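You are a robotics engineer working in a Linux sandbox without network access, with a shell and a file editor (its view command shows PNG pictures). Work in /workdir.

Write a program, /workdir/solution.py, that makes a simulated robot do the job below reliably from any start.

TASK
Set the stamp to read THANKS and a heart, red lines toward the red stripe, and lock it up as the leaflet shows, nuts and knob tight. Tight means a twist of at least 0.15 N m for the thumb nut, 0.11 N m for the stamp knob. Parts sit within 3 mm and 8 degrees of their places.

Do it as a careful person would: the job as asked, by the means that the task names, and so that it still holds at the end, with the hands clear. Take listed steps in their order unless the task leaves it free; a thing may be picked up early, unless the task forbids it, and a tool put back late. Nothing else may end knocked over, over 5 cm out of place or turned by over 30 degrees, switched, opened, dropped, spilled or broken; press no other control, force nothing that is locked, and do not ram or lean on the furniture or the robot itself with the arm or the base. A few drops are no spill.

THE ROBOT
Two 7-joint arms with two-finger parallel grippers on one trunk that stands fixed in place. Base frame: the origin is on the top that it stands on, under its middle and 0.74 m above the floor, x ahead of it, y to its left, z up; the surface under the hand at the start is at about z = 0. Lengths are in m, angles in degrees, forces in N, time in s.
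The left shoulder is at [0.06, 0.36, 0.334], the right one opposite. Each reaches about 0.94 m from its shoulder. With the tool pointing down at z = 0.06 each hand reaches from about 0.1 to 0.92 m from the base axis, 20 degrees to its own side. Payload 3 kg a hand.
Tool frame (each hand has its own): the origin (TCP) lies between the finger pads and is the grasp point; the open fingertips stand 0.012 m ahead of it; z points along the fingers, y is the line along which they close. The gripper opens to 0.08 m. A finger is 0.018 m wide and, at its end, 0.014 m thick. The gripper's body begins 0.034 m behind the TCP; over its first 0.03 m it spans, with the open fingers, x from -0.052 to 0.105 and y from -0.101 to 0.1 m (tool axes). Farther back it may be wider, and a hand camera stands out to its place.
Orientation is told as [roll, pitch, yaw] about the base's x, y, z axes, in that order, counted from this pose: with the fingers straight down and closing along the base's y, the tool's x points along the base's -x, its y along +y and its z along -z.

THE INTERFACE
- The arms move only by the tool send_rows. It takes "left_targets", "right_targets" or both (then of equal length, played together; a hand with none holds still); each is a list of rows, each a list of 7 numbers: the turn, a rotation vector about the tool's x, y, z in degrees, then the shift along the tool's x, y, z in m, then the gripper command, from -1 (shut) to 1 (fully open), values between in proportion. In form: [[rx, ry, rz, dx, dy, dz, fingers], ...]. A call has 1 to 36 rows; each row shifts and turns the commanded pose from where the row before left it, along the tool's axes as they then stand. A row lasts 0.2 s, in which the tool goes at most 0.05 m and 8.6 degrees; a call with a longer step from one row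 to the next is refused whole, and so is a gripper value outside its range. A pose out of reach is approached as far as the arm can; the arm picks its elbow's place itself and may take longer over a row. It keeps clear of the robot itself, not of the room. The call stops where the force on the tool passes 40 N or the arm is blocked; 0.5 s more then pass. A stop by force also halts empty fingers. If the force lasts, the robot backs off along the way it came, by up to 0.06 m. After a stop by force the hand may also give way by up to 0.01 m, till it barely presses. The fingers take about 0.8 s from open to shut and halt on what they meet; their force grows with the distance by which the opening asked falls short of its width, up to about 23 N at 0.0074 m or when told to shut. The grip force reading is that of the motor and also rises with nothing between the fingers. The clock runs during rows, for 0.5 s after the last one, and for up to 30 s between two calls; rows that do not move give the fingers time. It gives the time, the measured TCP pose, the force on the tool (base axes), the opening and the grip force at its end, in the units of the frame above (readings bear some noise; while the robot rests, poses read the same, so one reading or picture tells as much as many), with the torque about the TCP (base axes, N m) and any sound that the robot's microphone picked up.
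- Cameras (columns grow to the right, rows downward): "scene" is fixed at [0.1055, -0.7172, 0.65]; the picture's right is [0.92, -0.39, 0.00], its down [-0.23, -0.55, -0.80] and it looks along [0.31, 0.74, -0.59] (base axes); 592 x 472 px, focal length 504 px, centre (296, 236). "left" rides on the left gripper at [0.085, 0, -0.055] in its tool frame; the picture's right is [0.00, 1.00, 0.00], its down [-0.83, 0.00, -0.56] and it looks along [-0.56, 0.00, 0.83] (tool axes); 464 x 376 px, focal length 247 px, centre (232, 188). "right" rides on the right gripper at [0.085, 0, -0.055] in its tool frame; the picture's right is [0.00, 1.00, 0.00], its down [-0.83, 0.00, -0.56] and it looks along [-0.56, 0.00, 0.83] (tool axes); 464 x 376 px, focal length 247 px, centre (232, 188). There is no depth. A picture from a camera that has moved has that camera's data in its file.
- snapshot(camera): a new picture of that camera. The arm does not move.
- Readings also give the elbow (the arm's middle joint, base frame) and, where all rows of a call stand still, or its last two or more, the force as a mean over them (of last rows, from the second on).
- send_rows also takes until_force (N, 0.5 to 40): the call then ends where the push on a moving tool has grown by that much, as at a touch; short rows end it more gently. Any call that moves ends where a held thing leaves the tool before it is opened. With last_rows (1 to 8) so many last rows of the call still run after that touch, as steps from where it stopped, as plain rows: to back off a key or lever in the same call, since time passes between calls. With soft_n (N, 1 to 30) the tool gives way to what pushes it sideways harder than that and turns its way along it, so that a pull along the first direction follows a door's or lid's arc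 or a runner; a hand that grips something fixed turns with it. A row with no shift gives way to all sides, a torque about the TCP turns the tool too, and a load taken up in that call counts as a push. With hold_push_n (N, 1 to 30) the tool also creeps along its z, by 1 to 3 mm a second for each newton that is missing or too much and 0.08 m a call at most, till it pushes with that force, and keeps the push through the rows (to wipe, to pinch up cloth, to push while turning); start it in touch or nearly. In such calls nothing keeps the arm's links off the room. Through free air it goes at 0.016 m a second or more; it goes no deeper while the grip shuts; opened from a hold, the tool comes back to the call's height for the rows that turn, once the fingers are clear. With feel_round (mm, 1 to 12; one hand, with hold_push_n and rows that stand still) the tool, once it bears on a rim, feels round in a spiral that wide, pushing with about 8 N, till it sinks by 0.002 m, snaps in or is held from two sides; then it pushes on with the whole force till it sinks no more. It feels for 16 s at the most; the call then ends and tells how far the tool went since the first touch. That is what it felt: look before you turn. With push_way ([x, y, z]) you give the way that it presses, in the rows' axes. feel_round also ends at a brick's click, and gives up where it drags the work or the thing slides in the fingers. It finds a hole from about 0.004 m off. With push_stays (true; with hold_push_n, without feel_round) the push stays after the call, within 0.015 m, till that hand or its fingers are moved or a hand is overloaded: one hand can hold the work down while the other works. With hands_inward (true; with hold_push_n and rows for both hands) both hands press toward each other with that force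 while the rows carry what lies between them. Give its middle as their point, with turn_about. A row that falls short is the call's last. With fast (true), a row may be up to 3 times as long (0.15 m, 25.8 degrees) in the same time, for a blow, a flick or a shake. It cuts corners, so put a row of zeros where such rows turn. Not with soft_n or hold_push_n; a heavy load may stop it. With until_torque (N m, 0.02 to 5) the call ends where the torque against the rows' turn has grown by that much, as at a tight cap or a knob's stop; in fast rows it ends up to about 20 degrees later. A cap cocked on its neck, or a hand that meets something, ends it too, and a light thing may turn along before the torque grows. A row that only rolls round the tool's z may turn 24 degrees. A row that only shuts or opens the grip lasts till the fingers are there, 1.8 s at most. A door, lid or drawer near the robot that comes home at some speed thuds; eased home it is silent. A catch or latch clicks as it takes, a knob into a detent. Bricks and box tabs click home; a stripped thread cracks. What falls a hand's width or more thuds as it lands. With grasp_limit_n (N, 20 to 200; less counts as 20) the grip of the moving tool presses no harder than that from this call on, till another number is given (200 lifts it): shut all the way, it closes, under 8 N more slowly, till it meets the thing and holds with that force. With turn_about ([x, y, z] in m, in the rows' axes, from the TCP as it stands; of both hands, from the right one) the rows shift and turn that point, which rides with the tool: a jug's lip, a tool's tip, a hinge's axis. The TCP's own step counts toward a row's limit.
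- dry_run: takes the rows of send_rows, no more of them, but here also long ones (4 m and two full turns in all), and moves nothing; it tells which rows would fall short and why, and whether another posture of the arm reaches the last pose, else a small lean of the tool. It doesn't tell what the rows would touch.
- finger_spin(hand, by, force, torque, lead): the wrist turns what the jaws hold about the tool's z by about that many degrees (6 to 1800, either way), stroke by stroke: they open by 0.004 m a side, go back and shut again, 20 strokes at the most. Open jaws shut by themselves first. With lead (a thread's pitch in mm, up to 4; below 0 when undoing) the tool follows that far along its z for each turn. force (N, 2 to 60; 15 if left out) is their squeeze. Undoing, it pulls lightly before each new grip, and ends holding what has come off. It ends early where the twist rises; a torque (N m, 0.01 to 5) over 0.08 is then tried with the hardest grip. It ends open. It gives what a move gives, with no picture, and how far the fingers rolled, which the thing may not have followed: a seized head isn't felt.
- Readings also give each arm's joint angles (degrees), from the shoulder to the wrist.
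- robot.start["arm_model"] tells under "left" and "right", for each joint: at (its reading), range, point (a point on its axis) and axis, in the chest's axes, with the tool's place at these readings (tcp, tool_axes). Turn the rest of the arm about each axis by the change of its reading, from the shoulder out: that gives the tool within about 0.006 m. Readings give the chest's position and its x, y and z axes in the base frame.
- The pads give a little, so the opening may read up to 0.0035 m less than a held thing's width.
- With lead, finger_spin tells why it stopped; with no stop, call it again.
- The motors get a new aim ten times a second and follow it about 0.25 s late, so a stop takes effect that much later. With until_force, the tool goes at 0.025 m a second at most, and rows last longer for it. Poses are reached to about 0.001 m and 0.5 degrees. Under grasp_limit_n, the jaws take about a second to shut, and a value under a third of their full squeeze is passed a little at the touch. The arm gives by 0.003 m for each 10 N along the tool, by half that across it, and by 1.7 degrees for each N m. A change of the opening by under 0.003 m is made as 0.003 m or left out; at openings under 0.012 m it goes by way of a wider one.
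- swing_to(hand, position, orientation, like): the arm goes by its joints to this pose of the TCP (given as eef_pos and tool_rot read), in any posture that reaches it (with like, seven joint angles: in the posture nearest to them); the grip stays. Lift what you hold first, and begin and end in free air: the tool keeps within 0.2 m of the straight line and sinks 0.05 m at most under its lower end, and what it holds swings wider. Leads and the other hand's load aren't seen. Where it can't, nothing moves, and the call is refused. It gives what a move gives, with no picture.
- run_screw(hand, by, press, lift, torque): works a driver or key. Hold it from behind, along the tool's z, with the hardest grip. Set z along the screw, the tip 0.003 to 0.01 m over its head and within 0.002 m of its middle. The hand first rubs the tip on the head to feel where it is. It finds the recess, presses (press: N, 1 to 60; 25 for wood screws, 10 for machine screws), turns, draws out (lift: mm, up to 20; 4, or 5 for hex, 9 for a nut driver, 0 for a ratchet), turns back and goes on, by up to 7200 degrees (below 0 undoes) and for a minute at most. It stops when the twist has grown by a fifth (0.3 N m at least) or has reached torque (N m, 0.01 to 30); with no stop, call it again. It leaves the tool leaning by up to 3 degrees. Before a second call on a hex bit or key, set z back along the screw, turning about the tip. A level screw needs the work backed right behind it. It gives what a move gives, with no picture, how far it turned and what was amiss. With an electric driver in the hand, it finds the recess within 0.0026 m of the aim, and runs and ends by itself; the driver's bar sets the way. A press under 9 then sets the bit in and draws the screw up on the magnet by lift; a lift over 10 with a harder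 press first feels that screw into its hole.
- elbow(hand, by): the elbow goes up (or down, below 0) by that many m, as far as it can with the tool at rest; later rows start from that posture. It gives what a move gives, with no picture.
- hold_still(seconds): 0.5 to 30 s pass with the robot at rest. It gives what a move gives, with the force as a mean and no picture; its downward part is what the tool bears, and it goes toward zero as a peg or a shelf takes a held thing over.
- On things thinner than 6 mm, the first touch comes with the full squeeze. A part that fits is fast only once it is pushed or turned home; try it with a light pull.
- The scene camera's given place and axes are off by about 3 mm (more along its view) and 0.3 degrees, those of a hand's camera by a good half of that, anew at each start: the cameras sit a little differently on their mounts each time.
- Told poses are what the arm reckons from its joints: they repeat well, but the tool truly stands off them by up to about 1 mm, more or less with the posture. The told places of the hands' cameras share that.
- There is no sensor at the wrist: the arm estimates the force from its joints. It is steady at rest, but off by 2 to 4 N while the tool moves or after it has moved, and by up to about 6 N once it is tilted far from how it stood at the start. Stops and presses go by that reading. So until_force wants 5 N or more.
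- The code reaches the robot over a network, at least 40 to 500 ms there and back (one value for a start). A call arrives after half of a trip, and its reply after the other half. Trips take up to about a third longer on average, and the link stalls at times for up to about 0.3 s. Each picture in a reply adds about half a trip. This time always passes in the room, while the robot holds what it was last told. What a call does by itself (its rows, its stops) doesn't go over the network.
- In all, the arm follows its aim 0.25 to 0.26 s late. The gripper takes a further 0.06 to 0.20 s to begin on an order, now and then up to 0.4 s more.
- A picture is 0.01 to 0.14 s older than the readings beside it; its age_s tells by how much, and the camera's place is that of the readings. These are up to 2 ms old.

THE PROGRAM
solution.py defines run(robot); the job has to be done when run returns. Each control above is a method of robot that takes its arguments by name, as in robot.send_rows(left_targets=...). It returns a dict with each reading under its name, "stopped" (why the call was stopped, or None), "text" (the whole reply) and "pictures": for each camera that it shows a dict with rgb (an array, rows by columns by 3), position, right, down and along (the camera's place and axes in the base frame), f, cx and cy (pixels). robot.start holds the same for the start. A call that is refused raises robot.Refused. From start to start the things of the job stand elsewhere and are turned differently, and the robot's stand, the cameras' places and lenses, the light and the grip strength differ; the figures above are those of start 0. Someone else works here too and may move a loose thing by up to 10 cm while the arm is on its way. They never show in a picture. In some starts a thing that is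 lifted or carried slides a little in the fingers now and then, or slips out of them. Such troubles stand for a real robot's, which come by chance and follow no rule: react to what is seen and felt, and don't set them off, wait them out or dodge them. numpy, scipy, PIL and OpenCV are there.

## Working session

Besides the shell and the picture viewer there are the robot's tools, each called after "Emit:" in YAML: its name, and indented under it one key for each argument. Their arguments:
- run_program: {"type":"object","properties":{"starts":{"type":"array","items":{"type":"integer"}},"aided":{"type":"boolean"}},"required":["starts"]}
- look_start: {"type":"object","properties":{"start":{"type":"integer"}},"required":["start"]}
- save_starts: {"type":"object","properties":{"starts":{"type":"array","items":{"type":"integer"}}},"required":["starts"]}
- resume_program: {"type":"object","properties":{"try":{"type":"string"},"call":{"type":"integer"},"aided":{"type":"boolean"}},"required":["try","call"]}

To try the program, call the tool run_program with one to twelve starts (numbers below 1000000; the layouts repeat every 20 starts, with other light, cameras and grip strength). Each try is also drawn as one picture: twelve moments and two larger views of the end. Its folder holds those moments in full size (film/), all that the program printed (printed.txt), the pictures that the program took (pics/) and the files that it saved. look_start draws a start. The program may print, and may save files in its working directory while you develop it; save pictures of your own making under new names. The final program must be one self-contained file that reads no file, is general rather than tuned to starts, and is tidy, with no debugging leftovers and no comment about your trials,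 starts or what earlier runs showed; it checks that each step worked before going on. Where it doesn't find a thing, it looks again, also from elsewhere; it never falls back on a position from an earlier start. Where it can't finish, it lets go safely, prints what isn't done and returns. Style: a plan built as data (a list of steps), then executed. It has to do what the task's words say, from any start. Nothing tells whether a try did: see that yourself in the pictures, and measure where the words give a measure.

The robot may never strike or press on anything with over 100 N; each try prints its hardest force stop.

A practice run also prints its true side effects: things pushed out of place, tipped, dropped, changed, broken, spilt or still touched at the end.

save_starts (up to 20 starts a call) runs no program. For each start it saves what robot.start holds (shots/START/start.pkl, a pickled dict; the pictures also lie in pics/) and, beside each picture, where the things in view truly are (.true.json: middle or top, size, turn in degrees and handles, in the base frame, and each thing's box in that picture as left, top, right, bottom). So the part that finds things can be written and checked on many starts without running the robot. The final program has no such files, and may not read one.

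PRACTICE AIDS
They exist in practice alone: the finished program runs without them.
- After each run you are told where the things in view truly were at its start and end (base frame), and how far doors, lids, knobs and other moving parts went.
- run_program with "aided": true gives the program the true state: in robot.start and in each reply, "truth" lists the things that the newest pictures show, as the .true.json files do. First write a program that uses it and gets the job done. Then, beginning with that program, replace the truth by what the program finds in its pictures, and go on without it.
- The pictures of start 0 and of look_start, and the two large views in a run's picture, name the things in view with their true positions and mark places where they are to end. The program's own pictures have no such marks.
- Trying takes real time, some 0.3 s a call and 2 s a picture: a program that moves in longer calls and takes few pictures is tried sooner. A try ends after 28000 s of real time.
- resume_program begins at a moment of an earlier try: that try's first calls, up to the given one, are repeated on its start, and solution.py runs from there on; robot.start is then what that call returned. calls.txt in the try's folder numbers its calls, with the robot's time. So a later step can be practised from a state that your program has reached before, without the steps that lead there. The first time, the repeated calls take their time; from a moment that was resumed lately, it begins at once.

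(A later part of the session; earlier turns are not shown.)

```bash
cd /workdir && cat src/j_grips.py
```

```text
# ---------------------------------------------------------------- choosing grips and places

@dataclass
class Purchase:
    """Where the TCP goes on a part's axis, upright and upside down, its width there, and how much higher will do."""
    height: float
    inverted: float
    width: float
    lift: float


GRIPS = {BLOCK: Purchase(0.029, 0.016, 0.018, 0.008), NUT: Purchase(0.011, 0.002, 0.0236, 0.007),
         KNOB: Purchase(0.034, 0.028, 0.034, 0.004), PLATE: Purchase(0.008, 0.0, 0.036, 0.007)}
OPEN = 0.08
HOVER = 0.05
LEAST_ROOM = 0.001
PITCHES = (-46, 62)
LONGEST_DROP = 0.016
SEATING_LEAN = 16


@dataclass
class Reach:
    """A pose of the tool, with the posture in which an arm comes to it."""
    cost: float
    tool: np.ndarray
    opening: float = OPEN
    arm: Arm = None
    posture: np.ndarray = None
    width: float = 0.0
    skew: float = 0.0
    is_seat: bool = False


def hand_room(tool, opening, solids):
    return clearance(solids, apply(tool, hand_points(opening)), 0.02).min()


def reached(arm, options, solids, rise, near=None, enough=4):
    """The best of some tool poses that an arm can come down to from above, or None."""
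    found = []
    for option in sorted(options, key=lambda option: option.cost):
        if hand_room(option.tool, option.opening, solids) < LEAST_ROOM:
            continue
        tools = [shifted(option.tool, rise * UP), option.tool] if rise else [option.tool]
        posture, strain = arm.posture(tools, solids, near)
        if posture is not None:
            found.append(replace(option, cost=option.cost + strain, arm=arm, posture=posture))
        if len(found) == enough:
            break
    return min(found, key=lambda reach: reach.cost, default=None)


def viewpoints(mount, point, distance, side, solids):
    """Tool poses whose camera sees a point from about the given side."""
    options = []
    for yaw, pitch in itertools.product(range(-180, 180, 30), range(-16, 65, 10)):
        tool = tool_pose((0, 0, 0), yaw, pitch)
        camera = tool @ mount
        sight = unit(camera[:3, 2] - 0.12 * camera[:3, 1])
        tool, off = shifted(tool, point - camera[:3, 3] - distance * sight), angle(-sight, side)
        if off < 28 and hand_room(tool, OPEN, solids) > 0.012:
            options.append(Reach(off / 25 + abs(pitch) / 60 + abs(yaw) / 360, tool))
    return options


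def closing_lines(thing):
    """Level lines along which the fingers can close on a thing: (direction, grip point, width, pitches)."""
    purchase, axes, lean = GRIPS[thing.shape], thing.at[:3, :3].T, tilt(thing.at)
    point = apply(thing.at, (purchase.inverted if lean > 135 else purchase.height) * UP)
    pitches = range(-45, 56, 5) if lean > 20 else range(-20, 31, 10)
    if thing.shape is PLATE:
        lines = [axes[1]]
    elif thing.shape is BLOCK:
        lines = [axis for axis in axes[:2] if abs(axis[2]) < 0.5]
    elif 6 < lean < 174:
        lines = [np.cross(axes[2], UP)]
    else:
        lines = rot(2, np.arange(0, 180, 22.5))[:, 0]
    ways = [(line, point, purchase.width, pitches) for line in lines]
    if thing.shape is BLOCK and abs(lean - 90) < 20:
        ways.append((axes[2], thing.middle + 0.003 * UP, 0.03, [0]))
    return ways


def grips(thing, solids, skews=(0,)):
    """The grips on a thing that leave the hand clear, the most natural first.

    Fingers that close askew turn the thing square to them.
    """
    found, lifts = [], np.arange(0, GRIPS[thing.shape].lift + 0.0005, 0.001)
    for (line, point, width, pitches), side, skew in itertools.product(closing_lines(thing), (-90, 90), skews):
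        yaw = wrap(heading(line) + side + skew)
        for pitch, spare in itertools.product(pitches, (0.024, 0.016) if skew else (0.014, 0.006)):
            tool = tool_pose(point, yaw, pitch)
            hand = apply(tool, hand_points(width + spare))
            clear = lifts[clearance(solids, hand + lifts[:, None, None] * UP, 0.01).min(1) > LEAST_ROOM + 0.0003]
            if len(clear) and not (found and np.allclose(found[-1].tool, shifted(tool, clear[0] * UP))):
                cost = abs(pitch) / 12 + abs(yaw) / 360 + abs(skew) / 10 + 150 * clear[0] + 60 * max(0, 0.014 - spare)
                found.append(Reach(cost, shifted(tool, clear[0] * UP), width + spare, width=width, skew=skew))
    return sorted(found, key=lambda grip: grip.cost)


def pinched(thing, tool):
    """A thing's pose in the tool's axes once the fingers have squared and centred it."""
    hold = inverse(tool) @ thing.at
    axes = hold[:3, :3].T
    if thing.shape is BLOCK:
        line = axes[np.abs(axes[:, 1]).argmax()]
        hold = pose(turn=turn_onto(line, line * (0, 1, 0))) @ hold
    else:
        line = axes[0 if thing.shape is PLATE else 2]
        hold = pose(turn=turn_onto(line, line * (1, 0, 1))) @ hold
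    return shifted(hold, -apply(hold, thing.shape.middle) * (0, 1, 0))


def measured_hold(shape, hold, view, screens, is_lifted):
    """A held part's pose in the tool's axes as a view shows it, slid or not, and its support.

    Till it is lifted, the part is at the height where it rested; after that it mostly slides down.
    """
    sideways, rolling = (1.0, 5.0) if shape is PLATE else (0.4, 1.0)
    along, down = (0.2, 0.3) if is_lifted else (2.0, 0.1)
    prior = leeway((along, sideways, down), (rolling, 0.4, 0.7), view.tool[:3, :3])
    loose = leeway((1, sideways, 1), (rolling, 3, 0.7), view.tool[:3, :3])

    def tried(x, z, pitch, prior):
        guess = view.tool @ pose((x, 0, z), rot(1, pitch)) @ hold
        at, support = fit(shape, guess, view, prior, screens, (4, 2.5, 1.2), margin=0)
        return inverse(view.tool) @ at, support

    firm = max((tried(x, 0, 0, prior) for x in ([0] if is_lifted else [0, -0.002, 0.002])), key=lambda pair: pair[1])
    slides = itertools.product((0, -0.003, 0.003), (0, 0.003, 0.006), (0, -10, 10))
    slid = max((tried(*slide, loose) for slide in slides), key=lambda pair: pair[1])
    return slid if slid[1] > firm[1] + 0.09 else firm


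def seats(step, frame, hold, opening):
    """Tool poses that put a held part in its place."""
    turns = {BLOCK: [0], PLATE: [0, 180]}.get(step.shape, range(0, 360, 30))
    tools = [frame @ pose(step.place, rot(2, turn)) @ inverse(hold) for turn in turns]
    lean = angle(tools[0][:3, 2], -UP)
    opening = min(opening, GRIPS[step.shape].width + 0.007)
    return [Reach(lean / 8, tool, opening, is_seat=True) for tool in tools if lean < SEATING_LEAN]


def free_spots(bench, thing):
    """Some open spots on the board near a thing, with their costs."""
    grid = np.array(list(itertools.product(range(-330, 331, 20), range(-150, 91, 20), [0]))) / 1000
    spots = apply(bench.frame, grid)
    room = np.min([solid.distance(spots + 0.008 * UP) for solid in bench.obstacles(thing)], axis=0)
    far = np.linalg.norm((spots - thing.middle)[:, :2], axis=1)
    costs = 3 * far + 40 * np.maximum(0, 0.08 - room) + 10 * np.maximum(0, np.abs(spots[:, 1]) - 0.28)
    chosen = []
    for index in np.argsort(costs):
        if all(np.linalg.norm(spots[index] - other) > 0.07 for other, _ in chosen) and len(chosen) < 8:
            chosen.append((spots[index], costs[index]))
    return chosen


def free_places(bench, thing, lean, spots):
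    """Poses in which a thing would rest on the board, clear of all else, with their costs."""
    places, board, obstacles = [], bench.fixed([BOARD]), bench.obstacles(thing)
    for (spot, cost), bearing in itertools.product(spots, range(0, 360, 30)):
        at = thing.shape.resting(spot, lean, bearing)
        outline = apply(at, thing.shape.skin[::3])
        if clearance(obstacles, outline, 0.03, table=False).min() > 0.02 and floor(board, outline).min() > 0:
            places.append((at, cost))
    return places


def set_downs(shape, lean, places, hold, opening):
    """Tool poses that set a held part down in one of some poses with the given tilt."""
    axis, pointer = DOWNWARD @ hold[:3, 2], 2 if lean else 0
    if abs(axis[1]) > 0.7:
        pitches = [0] if lean == 90 else []
    else:
        pitches = {wrap(side * lean - np.degrees(np.arctan2(axis[0], axis[2]))) for side in (-1, 1)}
    options = []
    for pitch in pitches:
        tool = tool_pose((0, 0, 0), 0, pitch)
        held = tool @ hold
        foot = np.r_[apply(held, shape.middle)[:2], apply(held, shape.skin)[:, 2].min()]
        drop = max(0.0, foot[2] + 0.0005 - apply(tool, hand_points(opening))[:, 2].min())
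        if not PITCHES[0] < pitch < PITCHES[1] or drop > (LONGEST_DROP if lean else 0.001):
            continue
        for at, cost in places:
            spot = np.r_[apply(at, shape.middle)[:2], BOARD_TOP + 0.001 + drop]
            turn = rot(2, heading(at[:3, pointer]) - heading(held[:3, pointer]))
            options.append(Reach(cost + abs(pitch) / 12 + 300 * drop, pose(spot, turn) @ shifted(tool, -foot), opening))
    return options


def transfers(arms, thing, destination, others, skews=(0,)):
    """The grips from which an arm can bring a thing to a destination; the cost is that of both ends."""
    solids = others + thing.solids
    for grip in grips(thing, solids, skews):
        targets = destination(pinched(thing, grip.tool), grip.opening)
        for arm in arms if targets else []:
            take = reached(arm, [grip], solids, HOVER, arm.joints)
            give = take and reached(arm, targets, others, HOVER, take.posture, enough=3)
            if give:
                yield replace(take, cost=take.cost + give.cost)


def destinations(arms, bench, thing, step):
    """Where a thing may go, the best first; each is a function from its hold to tool poses.

    A thing that can't go to its place is stood up on an open spot; if that can't be done at once,
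    it is laid down where a hand can get at it better.
    """
    shape, spots, others = thing.shape, free_spots(bench, thing), bench.solids(thing)

    def can_be_raised(at, lean):
        spot = [(np.r_[apply(at, shape.middle)[:2], BOARD_TOP], 0)]
        ways = (partial(set_downs, shape, less, free_places(bench, thing, less, spot)) for less in shape.tilts if less < lean)
        return any(any(transfers(arms, Thing(shape, at), way, others)) for way in ways)

    @cache
    def places(lean, is_choosy):
        every = free_places(bench, thing, lean, spots)
        return list(itertools.islice((place for place in every if can_be_raised(place[0], lean)), 6)) if is_choosy else every

    def to_board(lean, is_choosy, hold, opening):
        return set_downs(shape, lean, places(lean, is_choosy), hold, opening)

    def to_place(hold, opening):
        is_known = step.suits(thing) and (thing.sharpness or not step.glyph)
        return seats(step, bench.frame, hold, opening) if is_known else []

    leans = sorted({min(lean, 90) for lean in shape.tilts if lean})
    return [to_place, partial(to_board, 0, False)] + [
        partial(to_board, lean, is_choosy) for is_choosy in (True, False) for lean in leans]
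```

```bash
cd /workdir && cat src/k_job.py
```

```text
# ---------------------------------------------------------------- doing the job

FAR, CLOSE = 0.26, 0.16
FIRST_LOOKS = [(0.33, 0.0), (0.3, 0.15), (0.3, -0.15), (0.3, 0.3), (0.3, -0.3), (0.38, 0.07), (0.38, -0.07)]
# Where the camera is aimed, in the frame's axes: over the board, and then all round it.
SURVEY = [(0, -0.13), (-0.19, -0.13), (-0.38, -0.13), (-0.38, 0.05), (-0.19, 0.05),
          (0, 0.05), (0.19, 0.05), (0.38, 0.05), (0.38, -0.13), (0.19, -0.13)]
WIDER_SURVEY = list(itertools.product((-0.57, -0.45, -0.28, -0.1, 0.1, 0.28, 0.45, 0.57), (-0.22, -0.04, 0.13)))
ATTEMPTS = 16


class Job:
    """Carries out the plan with one arm at a time, while the other is parked."""

    def __init__(self, robot):
        readings = dict(robot.start)
        self.arms = [Arm(robot, name, readings) for name in ("left", "right")]
        self.arms[0].other, self.arms[1].other = self.arms[::-1]
        self.bench = Bench()
        self.arm = self.held = self.hold = self.grip = self.last_place = None
        self.destinations = []

    # -- moving and looking

    def park(self):
        if self.arm:
            self.arm.travel(PARKED, self.bench.solids())
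            self.arm = None

    def go(self, reach, rise=0.0):
        if self.arm is not reach.arm:
            self.park()
            self.arm = reach.arm
        self.arm.travel(reach.posture, self.bench.solids(self.held), shifted(reach.tool, rise * UP))

    def best_reach(self, options_of, rise=0.0):
        """The best of the poses open to either arm; the one at work is preferred."""
        found = [reached(arm, options_of(arm), self.bench.solids(), rise, arm.joints) for arm in self.arms]
        return min(filter(None, found), key=lambda reach: reach.cost + 1.5 * (reach.arm is not self.arm), default=None)

    def look(self):
        view = self.look_at_hold() if self.held else self.arm.look()
        self.bench.notice(view)
        return view

    def look_at_hold(self, is_lifted=True):
        view = self.arm.look()
        self.check_width()
        hold, support = measured_hold(self.held.shape, self.hold, view, self.bench.screens(self.held), is_lifted)
        if support < 0.4:
            raise Setback(f"the {self.held.shape.name} is not to be made out in the fingers")
        self.carry(hold)
        return view

    def look_at(self, point, distance, side=UP):
        """Takes a view of a point, or gives None if neither camera gets there."""
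        for _ in range(2):
            reach = self.best_reach(lambda arm: viewpoints(arm.mount, point, distance, side, self.bench.solids()))
            if reach is None:
                return None
            try:
                self.go(reach)
                return self.look()
            except Setback as setback:
                print(f"looking round: {setback}")

    def survey(self):
        for self.arm in self.arms:
            self.arm.grip(OPEN)
            self.arm.rise(max(0.0, 0.33 - self.arm.tool[2, 3]))
            self.park()
        for x, y in FIRST_LOOKS:
            if self.bench.frame is None:
                self.look_at(np.array([x, y, 0.0]), 0.3)
        if self.bench.frame is None:
            raise NotFound("the frame is not to be found")
        for x, y in SURVEY:
            self.look_at(apply(self.bench.frame, (x, y, 0)), FAR)

    # -- finding parts

    def unread_blocks(self):
        return [thing for thing in self.bench.things if thing.shape is BLOCK and thing.is_loose and not thing.sharpness]

    def read_glyphs(self):
        return {thing.glyph for thing in self.bench.things if thing.shape is BLOCK and thing.sharpness}

    def searches(self, step):
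        """Ever wider ways to look for a step's part: (point, distance, side)."""
        places = [apply(self.bench.frame, (x, y, 0)) for x, y in SURVEY]
        if self.last_place is not None:
            places = [self.last_place] + sorted(places, key=lambda place: np.linalg.norm(place - self.last_place))
        places += [apply(self.bench.frame, (x, y, 0)) for x, y in WIDER_SURVEY]
        tried = []
        for place in places:
            while step.glyph and (blocks := [block for block in self.unread_blocks() if block not in tried]):
                tried.append(blocks[0])
                yield blocks[0].middle, CLOSE, unit(blocks[0].at[:3, 2] + 1.05 * UP)
            if step.glyph and self.unread_blocks() and len(self.unread_blocks()) + len(self.read_glyphs()) >= len(LABELS):
                return
            yield place, FAR, UP

    def seen_closely(self, thing):
        """Looks at a thing from close by; it is forgotten if it doesn't show."""
        self.last_place = thing.middle
        view = self.look_at(thing.middle, CLOSE) or self.look_at(thing.middle, FAR)
        if thing in self.bench.things and thing.last_view is not view:
            self.bench.things.remove(thing)
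        return thing in self.bench.things

    def find(self, step):
        """The thing that a step calls for; failing that, a block whose label can't be seen."""
        home = apply(self.bench.frame, step.place)
        for way in itertools.chain(self.searches(step), [None]):
            for _ in range(4):
                things = [thing for thing in self.bench.things if thing.is_loose and step.suits(thing)]
                thing = min(things, key=lambda thing: np.linalg.norm(thing.middle - home), default=None)
                if thing and self.seen_closely(thing) and step.suits(thing):
                    return thing
            if way:
                self.look_at(*way)
        for thing in self.unread_blocks() if step.glyph else []:
            if self.seen_closely(thing) and thing in self.unread_blocks():
                return thing
        raise NotFound(f"no {step.shape.name} for it is to be found")

    # -- taking

    def choose_grip(self, thing, step):
        """The arm and grip with which a thing gets nearest to its place."""
        self.destinations = destinations(self.arms, self.bench, thing, step)
        for skews, destination in itertools.product([(0,), (-15, 15), (-30, 30)], self.destinations):
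            ways = list(itertools.islice(transfers(self.arms, thing, destination, self.bench.solids(thing), skews), 10))
            if ways:
                return min(ways, key=lambda way: way.cost + 0.5 * (way.arm is not self.arm) + way.arm.random.uniform(0, 0.3))
        raise Setback(f"no hand gets at the {thing.shape.name}")

    def take(self, thing, step):
        planned, expected = self.choose_grip(thing, step), thing.at
        self.go(planned, HOVER)
        self.look()
        if thing not in self.bench.things or apart(thing.shape, thing.at, expected) > 0.006:
            raise Setback(f"the {thing.shape.name} is no longer where it was")
        options = [grip for grip in grips(thing, self.bench.solids(), [planned.skew]) if gap(grip.tool, planned.tool)[1] < 9]
        if not options:
            raise Setback(f"the chosen grip on the {thing.shape.name} is not clear")
        arm, self.grip = self.arm, min(options, key=lambda grip: gap(grip.tool, planned.tool)[1] + grip.cost / 10)
        arm.opening = self.grip.opening
        arm.move(shifted(self.grip.tool, HOVER * UP), rests=3)
        arm.move(shifted(self.grip.tool, 0.035 * UP), step=0.008)
        if arm.line(self.grip.tool, step=0.003, rests=1, until_force=8):
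            if gap(arm.tool, self.grip.tool)[0] > 0.003:
                raise Setback(f"the fingers met something on their way to the {thing.shape.name}")
            arm.rise(0.001)
        arm.grip(0.0)
        if not self.grips_right():
            arm.grip(self.grip.opening)
            raise Setback(f"the fingers missed the {thing.shape.name}")
        self.held, thing.is_loose = thing, False
        self.carry(pinched(thing, arm.tool))
        self.look_at_hold(is_lifted=False)
        arm.move(shifted(arm.aim, HOVER * UP), step=0.006)

    def grips_right(self):
        return -0.0045 < self.arm.width - self.grip.width < 0.0025

    def check_width(self):
        if not self.grips_right():
            raise Setback(f"the {self.held.shape.name} has slipped")

    def carry(self, hold):
        self.hold, self.held.at = hold, self.arm.tool @ hold
        self.arm.load = apply(hold, self.held.shape.skin)

    # -- putting

    def let_go(self, opening):
        thing = self.held
        thing.at, thing.doubt, thing.is_loose = self.arm.tool @ self.hold, 0.003, True
        self.held, self.arm.load, self.last_place = None, np.zeros((0, 3)), thing.middle
        self.arm.grip(opening)

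    def withdraw(self):
        """Lifts the hand clear of everything and, if it is empty, opens it."""
        lowest = apply(self.arm.tool, np.vstack([hand_points(self.arm.width), self.arm.load]))[:, 2].min()
        tops = floor(self.bench.low_solids(t for t in self.bench.things if t is not self.held),
                     self.arm.tool[None, :3, 3], 0.01)
        self.arm.move(shifted(self.arm.aim, max(0.0, max(0.07, tops[0] + 0.025) - lowest) * UP), step=0.008)
        if not self.held:
            self.arm.grip(OPEN)

    def deliver(self, step, may_seat):
        """Takes the held thing to its place or, failing that, to an open spot; tells if it is in place."""
        self.look()
        solids = self.bench.solids(self.held)
        for destination in self.destinations[0 if may_seat else 1:]:
            reach = reached(self.arm, destination(self.hold, self.grip.opening), solids, HOVER, self.arm.joints)
            if reach:
                self.seat(step, reach) if reach.is_seat else self.set_down(reach)
                return reach.is_seat
        self.put_back()
        return False

    def set_down(self, reach):
        arm, target = self.arm, reach.tool @ self.hold
        self.go(reach, HOVER)
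        self.look()
        tool, outline = target @ inverse(self.hold), apply(target, self.held.shape.skin)
        if (hand_room(tool, reach.opening, self.bench.solids(self.held)) < 0
                or clearance(self.bench.obstacles(self.held), outline, table=False).min() < 0.005):
            raise Setback("the open spot is no longer clear")
        arm.move(shifted(tool, HOVER * UP))
        arm.move(shifted(tool, 0.008 * UP), step=0.006, until_force=10)
        if arm.line(shifted(tool, -0.001 * UP), step=0.001, rests=1, until_force=5):
            arm.rise(0.0006)
        self.let_go(reach.opening)
        self.withdraw()

    def put_back(self):
        """Sets the held thing down where it was taken from."""
        arm = self.arm
        reach = reached(arm, [replace(self.grip, opening=arm.width)], self.bench.solids(self.held), HOVER, arm.joints)
        if reach:
            self.go(reach, HOVER)
        arm.line(shifted(arm.aim, (self.grip.tool[2, 3] - arm.aim[2, 3]) * UP), step=0.002, until_force=6)
        self.let_go(self.grip.opening)
        self.withdraw()

    def seat(self, step, reach):
        """Lowers the held part into its window or onto its studs, and lets go of it there."""
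        arm, bench, tool = self.arm, self.bench, reach.tool
        place = inverse(bench.frame) @ tool @ self.hold
        self.go(reach, HOVER)
        for height in (HOVER, step.entry + 0.012):
            arm.move(shifted(tool, height * UP), step=0.008, rests=1)
            view = self.look()
            bench.refit_frame(view, step.place)
            if step.shape is KNOB:
                bench.frame = shifted(bench.frame, bench.stud_offset(view))
            tool = bench.frame @ place @ inverse(self.hold)
            if (angle(tool[:3, 2], -UP) > SEATING_LEAN + 5
                    or hand_room(tool, reach.opening, bench.solids(self.held)) < 0):
                raise Setback(f"the {step.shape.name} has slid too far in the fingers")
            if height == HOVER:
                arm.move(shifted(tool, height * UP))
        arm.move(shifted(tool, (step.entry + 0.004) * UP), step=0.004, rests=1)
        arm.line(shifted(tool, -0.001 * UP), step=0.001, rests=1, until_force=6)
        is_high = arm.tool[2, 3] > tool[2, 3] + (0.001 if step.thread else 0.003)
        if is_high or step.thread:
            arm.line(arm.aim, rests=2, hold_push_n=6, feel_round=4 if is_high else 2, push_way=(-arm.aim[2, :3]).tolist())
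        self.check_width()
        if arm.tool[2, 3] > tool[2, 3] + 0.002:
            raise Setback(f"the {step.shape.name} does not go home")
        self.let_go(reach.opening)

    def screw_down(self, step):
        """Turns a part that rests on its stud till it is tight."""
        purchase = GRIPS[step.shape]
        centre = apply(self.bench.frame, step.place) + max(0.014, purchase.height) * UP
        if np.linalg.norm(self.arm.tool[:3, 3] - centre) > 0.015:
            options = [Reach(0, tool_pose(centre, yaw), purchase.width + 0.012) for yaw in range(0, 360, 30)]
            reach = self.best_reach(lambda arm: options, HOVER)
            if reach is None:
                raise Setback(f"no hand gets at the {step.shape.name}")
            self.go(reach, HOVER)
            self.arm.grip(reach.opening)
        arm = self.arm
        arm.move(tool_pose(centre, heading(-arm.aim[:3, 0])), step=0.002, rests=1, until_force=15)
        for _ in range(8):
            stopped = arm.call("finger_spin", hand=arm.name, by=1800, lead=1.0, torque=step.torque)["stopped"]
            arm.aim, arm.opening = arm.tool, arm.width
            if stopped or arm.tool[2, 3] < centre[2] - step.thread - 0.003:
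                break
        if "torque" not in (stopped or ""):
            raise Setback(f"the {step.shape.name} does not tighten: {stopped}")

    # -- checking

    def shows_in_place(self, step, view, depths):
        """Whether a view shows a step's part in its place, screwed down by one of the depths."""
        home = self.bench.frame @ pose(step.place)
        near = [thing for thing in self.bench.things if thing.is_loose and thing.shape is step.shape
                and np.linalg.norm(thing.middle - apply(home, step.shape.middle)) < 0.012]
        screens = self.bench.screens(near[0] if near else None)
        for at in (shifted(home, -depth * UP) for depth in depths):
            seen, support = fit(step.shape, at, view, leeway(0.7, (1, 1, 2)), screens, (5, 3, 2, 1.2))
            is_there = support > 0.45 and apart(step.shape, seen, at) < 0.0025 and looks_like(step.shape, seen, view)
            if is_there and step.glyph:
                reading = read_label(view, seen, screens)
                is_there = reading is not None and reading[0] == step.glyph and reading[1][0, 0] > 0.5
            if is_there:
                self.bench.things = [thing for thing in self.bench.things if thing not in near]
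                self.bench.things.append(Thing(step.shape, at, 0.001, step.glyph, sharpness=1.0))
                return True
        return False

    def is_in_place(self, step, depths):
        """Looks at a step's place from where the hand is and, in doubt, from two other sides."""
        if self.shows_in_place(step, self.arm.look(), depths):
            return True
        middle = apply(self.bench.frame, step.place + step.shape.middle)
        for side in ((0.5, -0.3, 1), (-0.5, -0.3, 1)):
            view = self.look_at(middle, CLOSE, unit(self.bench.frame[:3, :3] @ side))
            if view and self.shows_in_place(step, view, depths):
                return True
        return False

    def may_be_in_place(self, step):
        """Whether the part was last known at its place, so that it may have stayed there."""
        return (self.last_place is not None and not self.held
                and np.linalg.norm((self.last_place - apply(self.bench.frame, step.place))[:2]) < 0.012)

    def secure(self, step):
        """Tightens a part that is in place, checks it by eye, and counts it as fixed."""
        if step.thread:
            self.screw_down(step)
        self.withdraw()
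        if not self.is_in_place(step, [step.thread]):
            raise Setback(f"the {step.shape.name} does not sit as it should")
        self.bench.things[-1].is_loose = False

    # -- whole steps

    def recover(self):
        """Gets the hand into free air after a setback, and notes a lost part."""
        if self.held and self.arm.width < self.grip.width / 2:
            self.last_place = self.arm.tool[:3, 3] * (1, 1, 0)
            self.bench.things.remove(self.held)
            self.held, self.arm.load = None, np.zeros((0, 3))
        if self.arm:
            with suppress(Setback):
                self.withdraw()

    def do(self, step):
        self.last_place, failures = None, 0
        for _ in range(ATTEMPTS):
            try:
                if self.may_be_in_place(step) and self.is_in_place(step, np.linspace(0, step.thread, 3)):
                    return self.secure(step)
                if not self.held:
                    self.take(self.find(step), step)
                    failures = 0
                if failures > 2:
                    self.put_back()
                elif self.deliver(step, may_seat=failures < 2):
                    return self.secure(step)
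            except Setback as setback:
                print(f"{step.title}: {setback}")
                failures += 1
                self.recover()
        raise Setback("it failed too often")

    def finish(self):
        """Leaves the hands empty and clear."""
        for _ in range(3):
            try:
                if self.held:
                    self.put_back()
                return self.park()
            except Setback as setback:
                print(f"clearing the hands: {setback}")
                self.recover()


def run(robot):
    job, undone = Job(robot), list(PLAN)
    try:
        job.survey()
        while undone:
            job.do(undone[0])
            print(f"done: {undone.pop(0).title}")
    except (Setback, NotFound, robot.Refused) as reason:
        print(f"stopped: {reason}")
        print("not done: " + "; ".join(step.title for step in undone))
    job.finish()
```

```bash
cd /workdir && python3 dev/dig.py runs/019_start{0,1,2,3,7,9,13,14} | cut -c1-200
```

```text
== runs/019_start0
#29 t66 T block: L0
#54 t107 H block: R0
#81 t157 A block: R10 !#91 the fingers missed the block R0 !#107 the right arm did not arrive: stopped (right han R30 set_down L0
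#157 t302 N block: R0
#185 t353 K block: R0
#208 t394 S block: R0
#231 t435 heart block: R0
#254 t477 lay the plat: R0
#277 t517 left thumb n: R0 feel2 s s s
#305 t713 right thumb : R0 feel2 s s s
#334 t918 knob: R15 [#343 s0.72 -6,-0,0 6d] [#345 s0.82 -2,0,-5 10d] set_down R25 [#363 s0.87 5,-0,5 10d] set_down REF L0 feel2 s s s
 real time 1501.5243802070618 cpu 124.521612615
== runs/019_start1
#29 t66 T block: R0
#54 t117 H block: R0
#77 t157 A block: L0 REF REF
#109 t214 N block: L0
#132 t252 K block: R0 [#148 s0.67 -2,-0,-0 4d] [#151 s0.69 1,-0,1 3d]
#157 t294 S block: L0
#183 t341 heart block: L0
#206 t382 lay the plat: L0 set_down L0
#248 t449 left thumb n: L0 feel2 s s s
#276 t640 right thumb : L0 feel2 s s s
#305 t848 knob: L15 [#314 s0.82 -3,0,3 0d] set_down REF L0 feel2 s s s
 real time 1422.152923822403 cpu 111.515290487
== runs/019_start2
#32 t69 T block: L10 !#39 the chosen grip on the block is not clear L10 !#45 the chosen grip on the block is not clear L10
#70 t139 H block: R0
#96 t190 A block: R0 !#106 the fingers missed the block L30 set_down R0
#160 t314 N block: R0
#183 t360 K block: R0
#208 t406 S block: L0
#233 t450 heart block: R0
#258 t495 lay the plat: L0 feel4
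#284 t548 left thumb n: L0 feel2 s s s
#312 t738 right thumb : R0 feel2 s s s
#342 t956 knob: R35 [#352 s0.72 -3,0,3 2d] set_down REF REF REF REF REF !#357 the right arm finds no clear way set_down REF L0 feel2 s s s
 real time 1522.708072423935 cpu 128.666906463
== runs/019_start3
#31 t66 T block: L0
#56 t111 H block: R0
#82 t160 A block: R0
#105 t201 N block: R0 [#114 s0.74 -2,-0,3 3d] feel4
#130 t246 K block: R0
#153 t290 S block: R0 !#174 the block does not go home [#175 s0.71 -3,0,5 2d] feel4
#188 t353 heart block: R0
#212 t396 lay the plat: L0
#237 t439 left thumb n: L0 feel2 s s s
#265 t628 right thumb : R0 REF REF REF REF REF !#289 the right arm finds no clear way REF REF REF REF REF !#300 the right arm finds no clear way set_down L0 feel2 s s s
#340 t891 knob: L35 [#351 s0.85 -3,-0,3 2d] set_down REF L0 feel2 s s s
 real time 1446.660130739212 cpu 112.980838793
== runs/019_start7
#42 t80 T block: R0 !#46 the block is no longer where it was R0
#71 t133 H block: R0
#94 t175 A block: R0
#117 t211 N block: R0
#140 t246 K block: R0
#163 t287 S block: L0
#188 t334 heart block: R0
#214 t378 lay the plat: L0
#239 t420 left thumb n: L0 feel2 s s
#266 t601 right thumb : L0 feel2 s s
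#293 t797 knob: L25 [#302 s0.83 4,0,5 10d] set_down L0 feel2 s s s
 real time 1421.7476732730865 cpu 107.886542158
== runs/019_start9
#30 t87 T block: R10
#54 t136 H block: R0
#77 t184 A block: L0 [#93 s0.69 -1,0,3 0d]
#102 t243 N block: R0
#127 t297 K block: L0 [#140 s0.70 -3,0,2 2d] set_down REF L50 set_down R0
#201 t474 S block: L0
#226 t537 heart block: L50 set_down REF !#241 the left arm did not arrive: stopped (left hand) L35 !#250 the block is no longer where it was L30 !#260 the block is no longer where it was L30 set_down 
#307 t724 lay the plat: L0 [#318 s0.87 -2,0,0 1d]
#332 t773 left thumb n: L0 [#346 s0.90 -5,0,6 6d] feel2 s s s
#360 t982 right thumb : R50 feel2 s s s
#390 t1206 knob: L0 [#406 s0.84 -1,0,2 1d] set_down L35 set_down [#429 s0.72 -3,-0,2 2d] L0 feel2 s s s
 real time 1819.9757194519043 cpu 165.328576261
== runs/019_start13
#31 t75 T block: L0
#55 t122 H block: R0
#80 t171 A block: R0 !#84 the block is no longer where it was R0
#117 t252 N block: R0
#141 t293 K block: R0
#166 t341 S block: R0
#189 t380 heart block: R0
#212 t421 lay the plat: R0 !#227 the right arm did not arrive: stopped (right han
#232 t454 left thumb n: L0 feel2 s s
#261 t651 right thumb : L0 !#272 the left hand did not arrive: stopped in row 8 ( L0 !#286 the left hand did not arrive: stopped in row 9 ( L0 feel2 s s
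#316 t888 knob: L30 [#326 s0.79 -3,0,2 0d] set_down L0 !#347 the left hand did not arrive: stopped in row 6 ( L0 feel2 s s s
 real time 1462.2909715175629 cpu 117.794830065
== runs/019_start14
#31 t84 T block: R0
#56 t131 H block: R0
#79 t168 A block: L0 REF REF REF REF REF !#100 the left arm finds no clear way REF REF
#119 t232 N block: R0
#144 t279 K block: L0
#171 t329 S block: L0
#194 t370 heart block: L30 set_down REF R0
#243 t460 lay the plat: R0
#266 t499 left thumb n: R0 feel2 s s s
#294 t696 right thumb : L0 feel4 s s s
#324 t909 knob: L25 [#333 s0.77 -5,0,-0 7d] set_down L0 feel2 s s s
 real time 1423.270555973053 cpu 108.771403587
```

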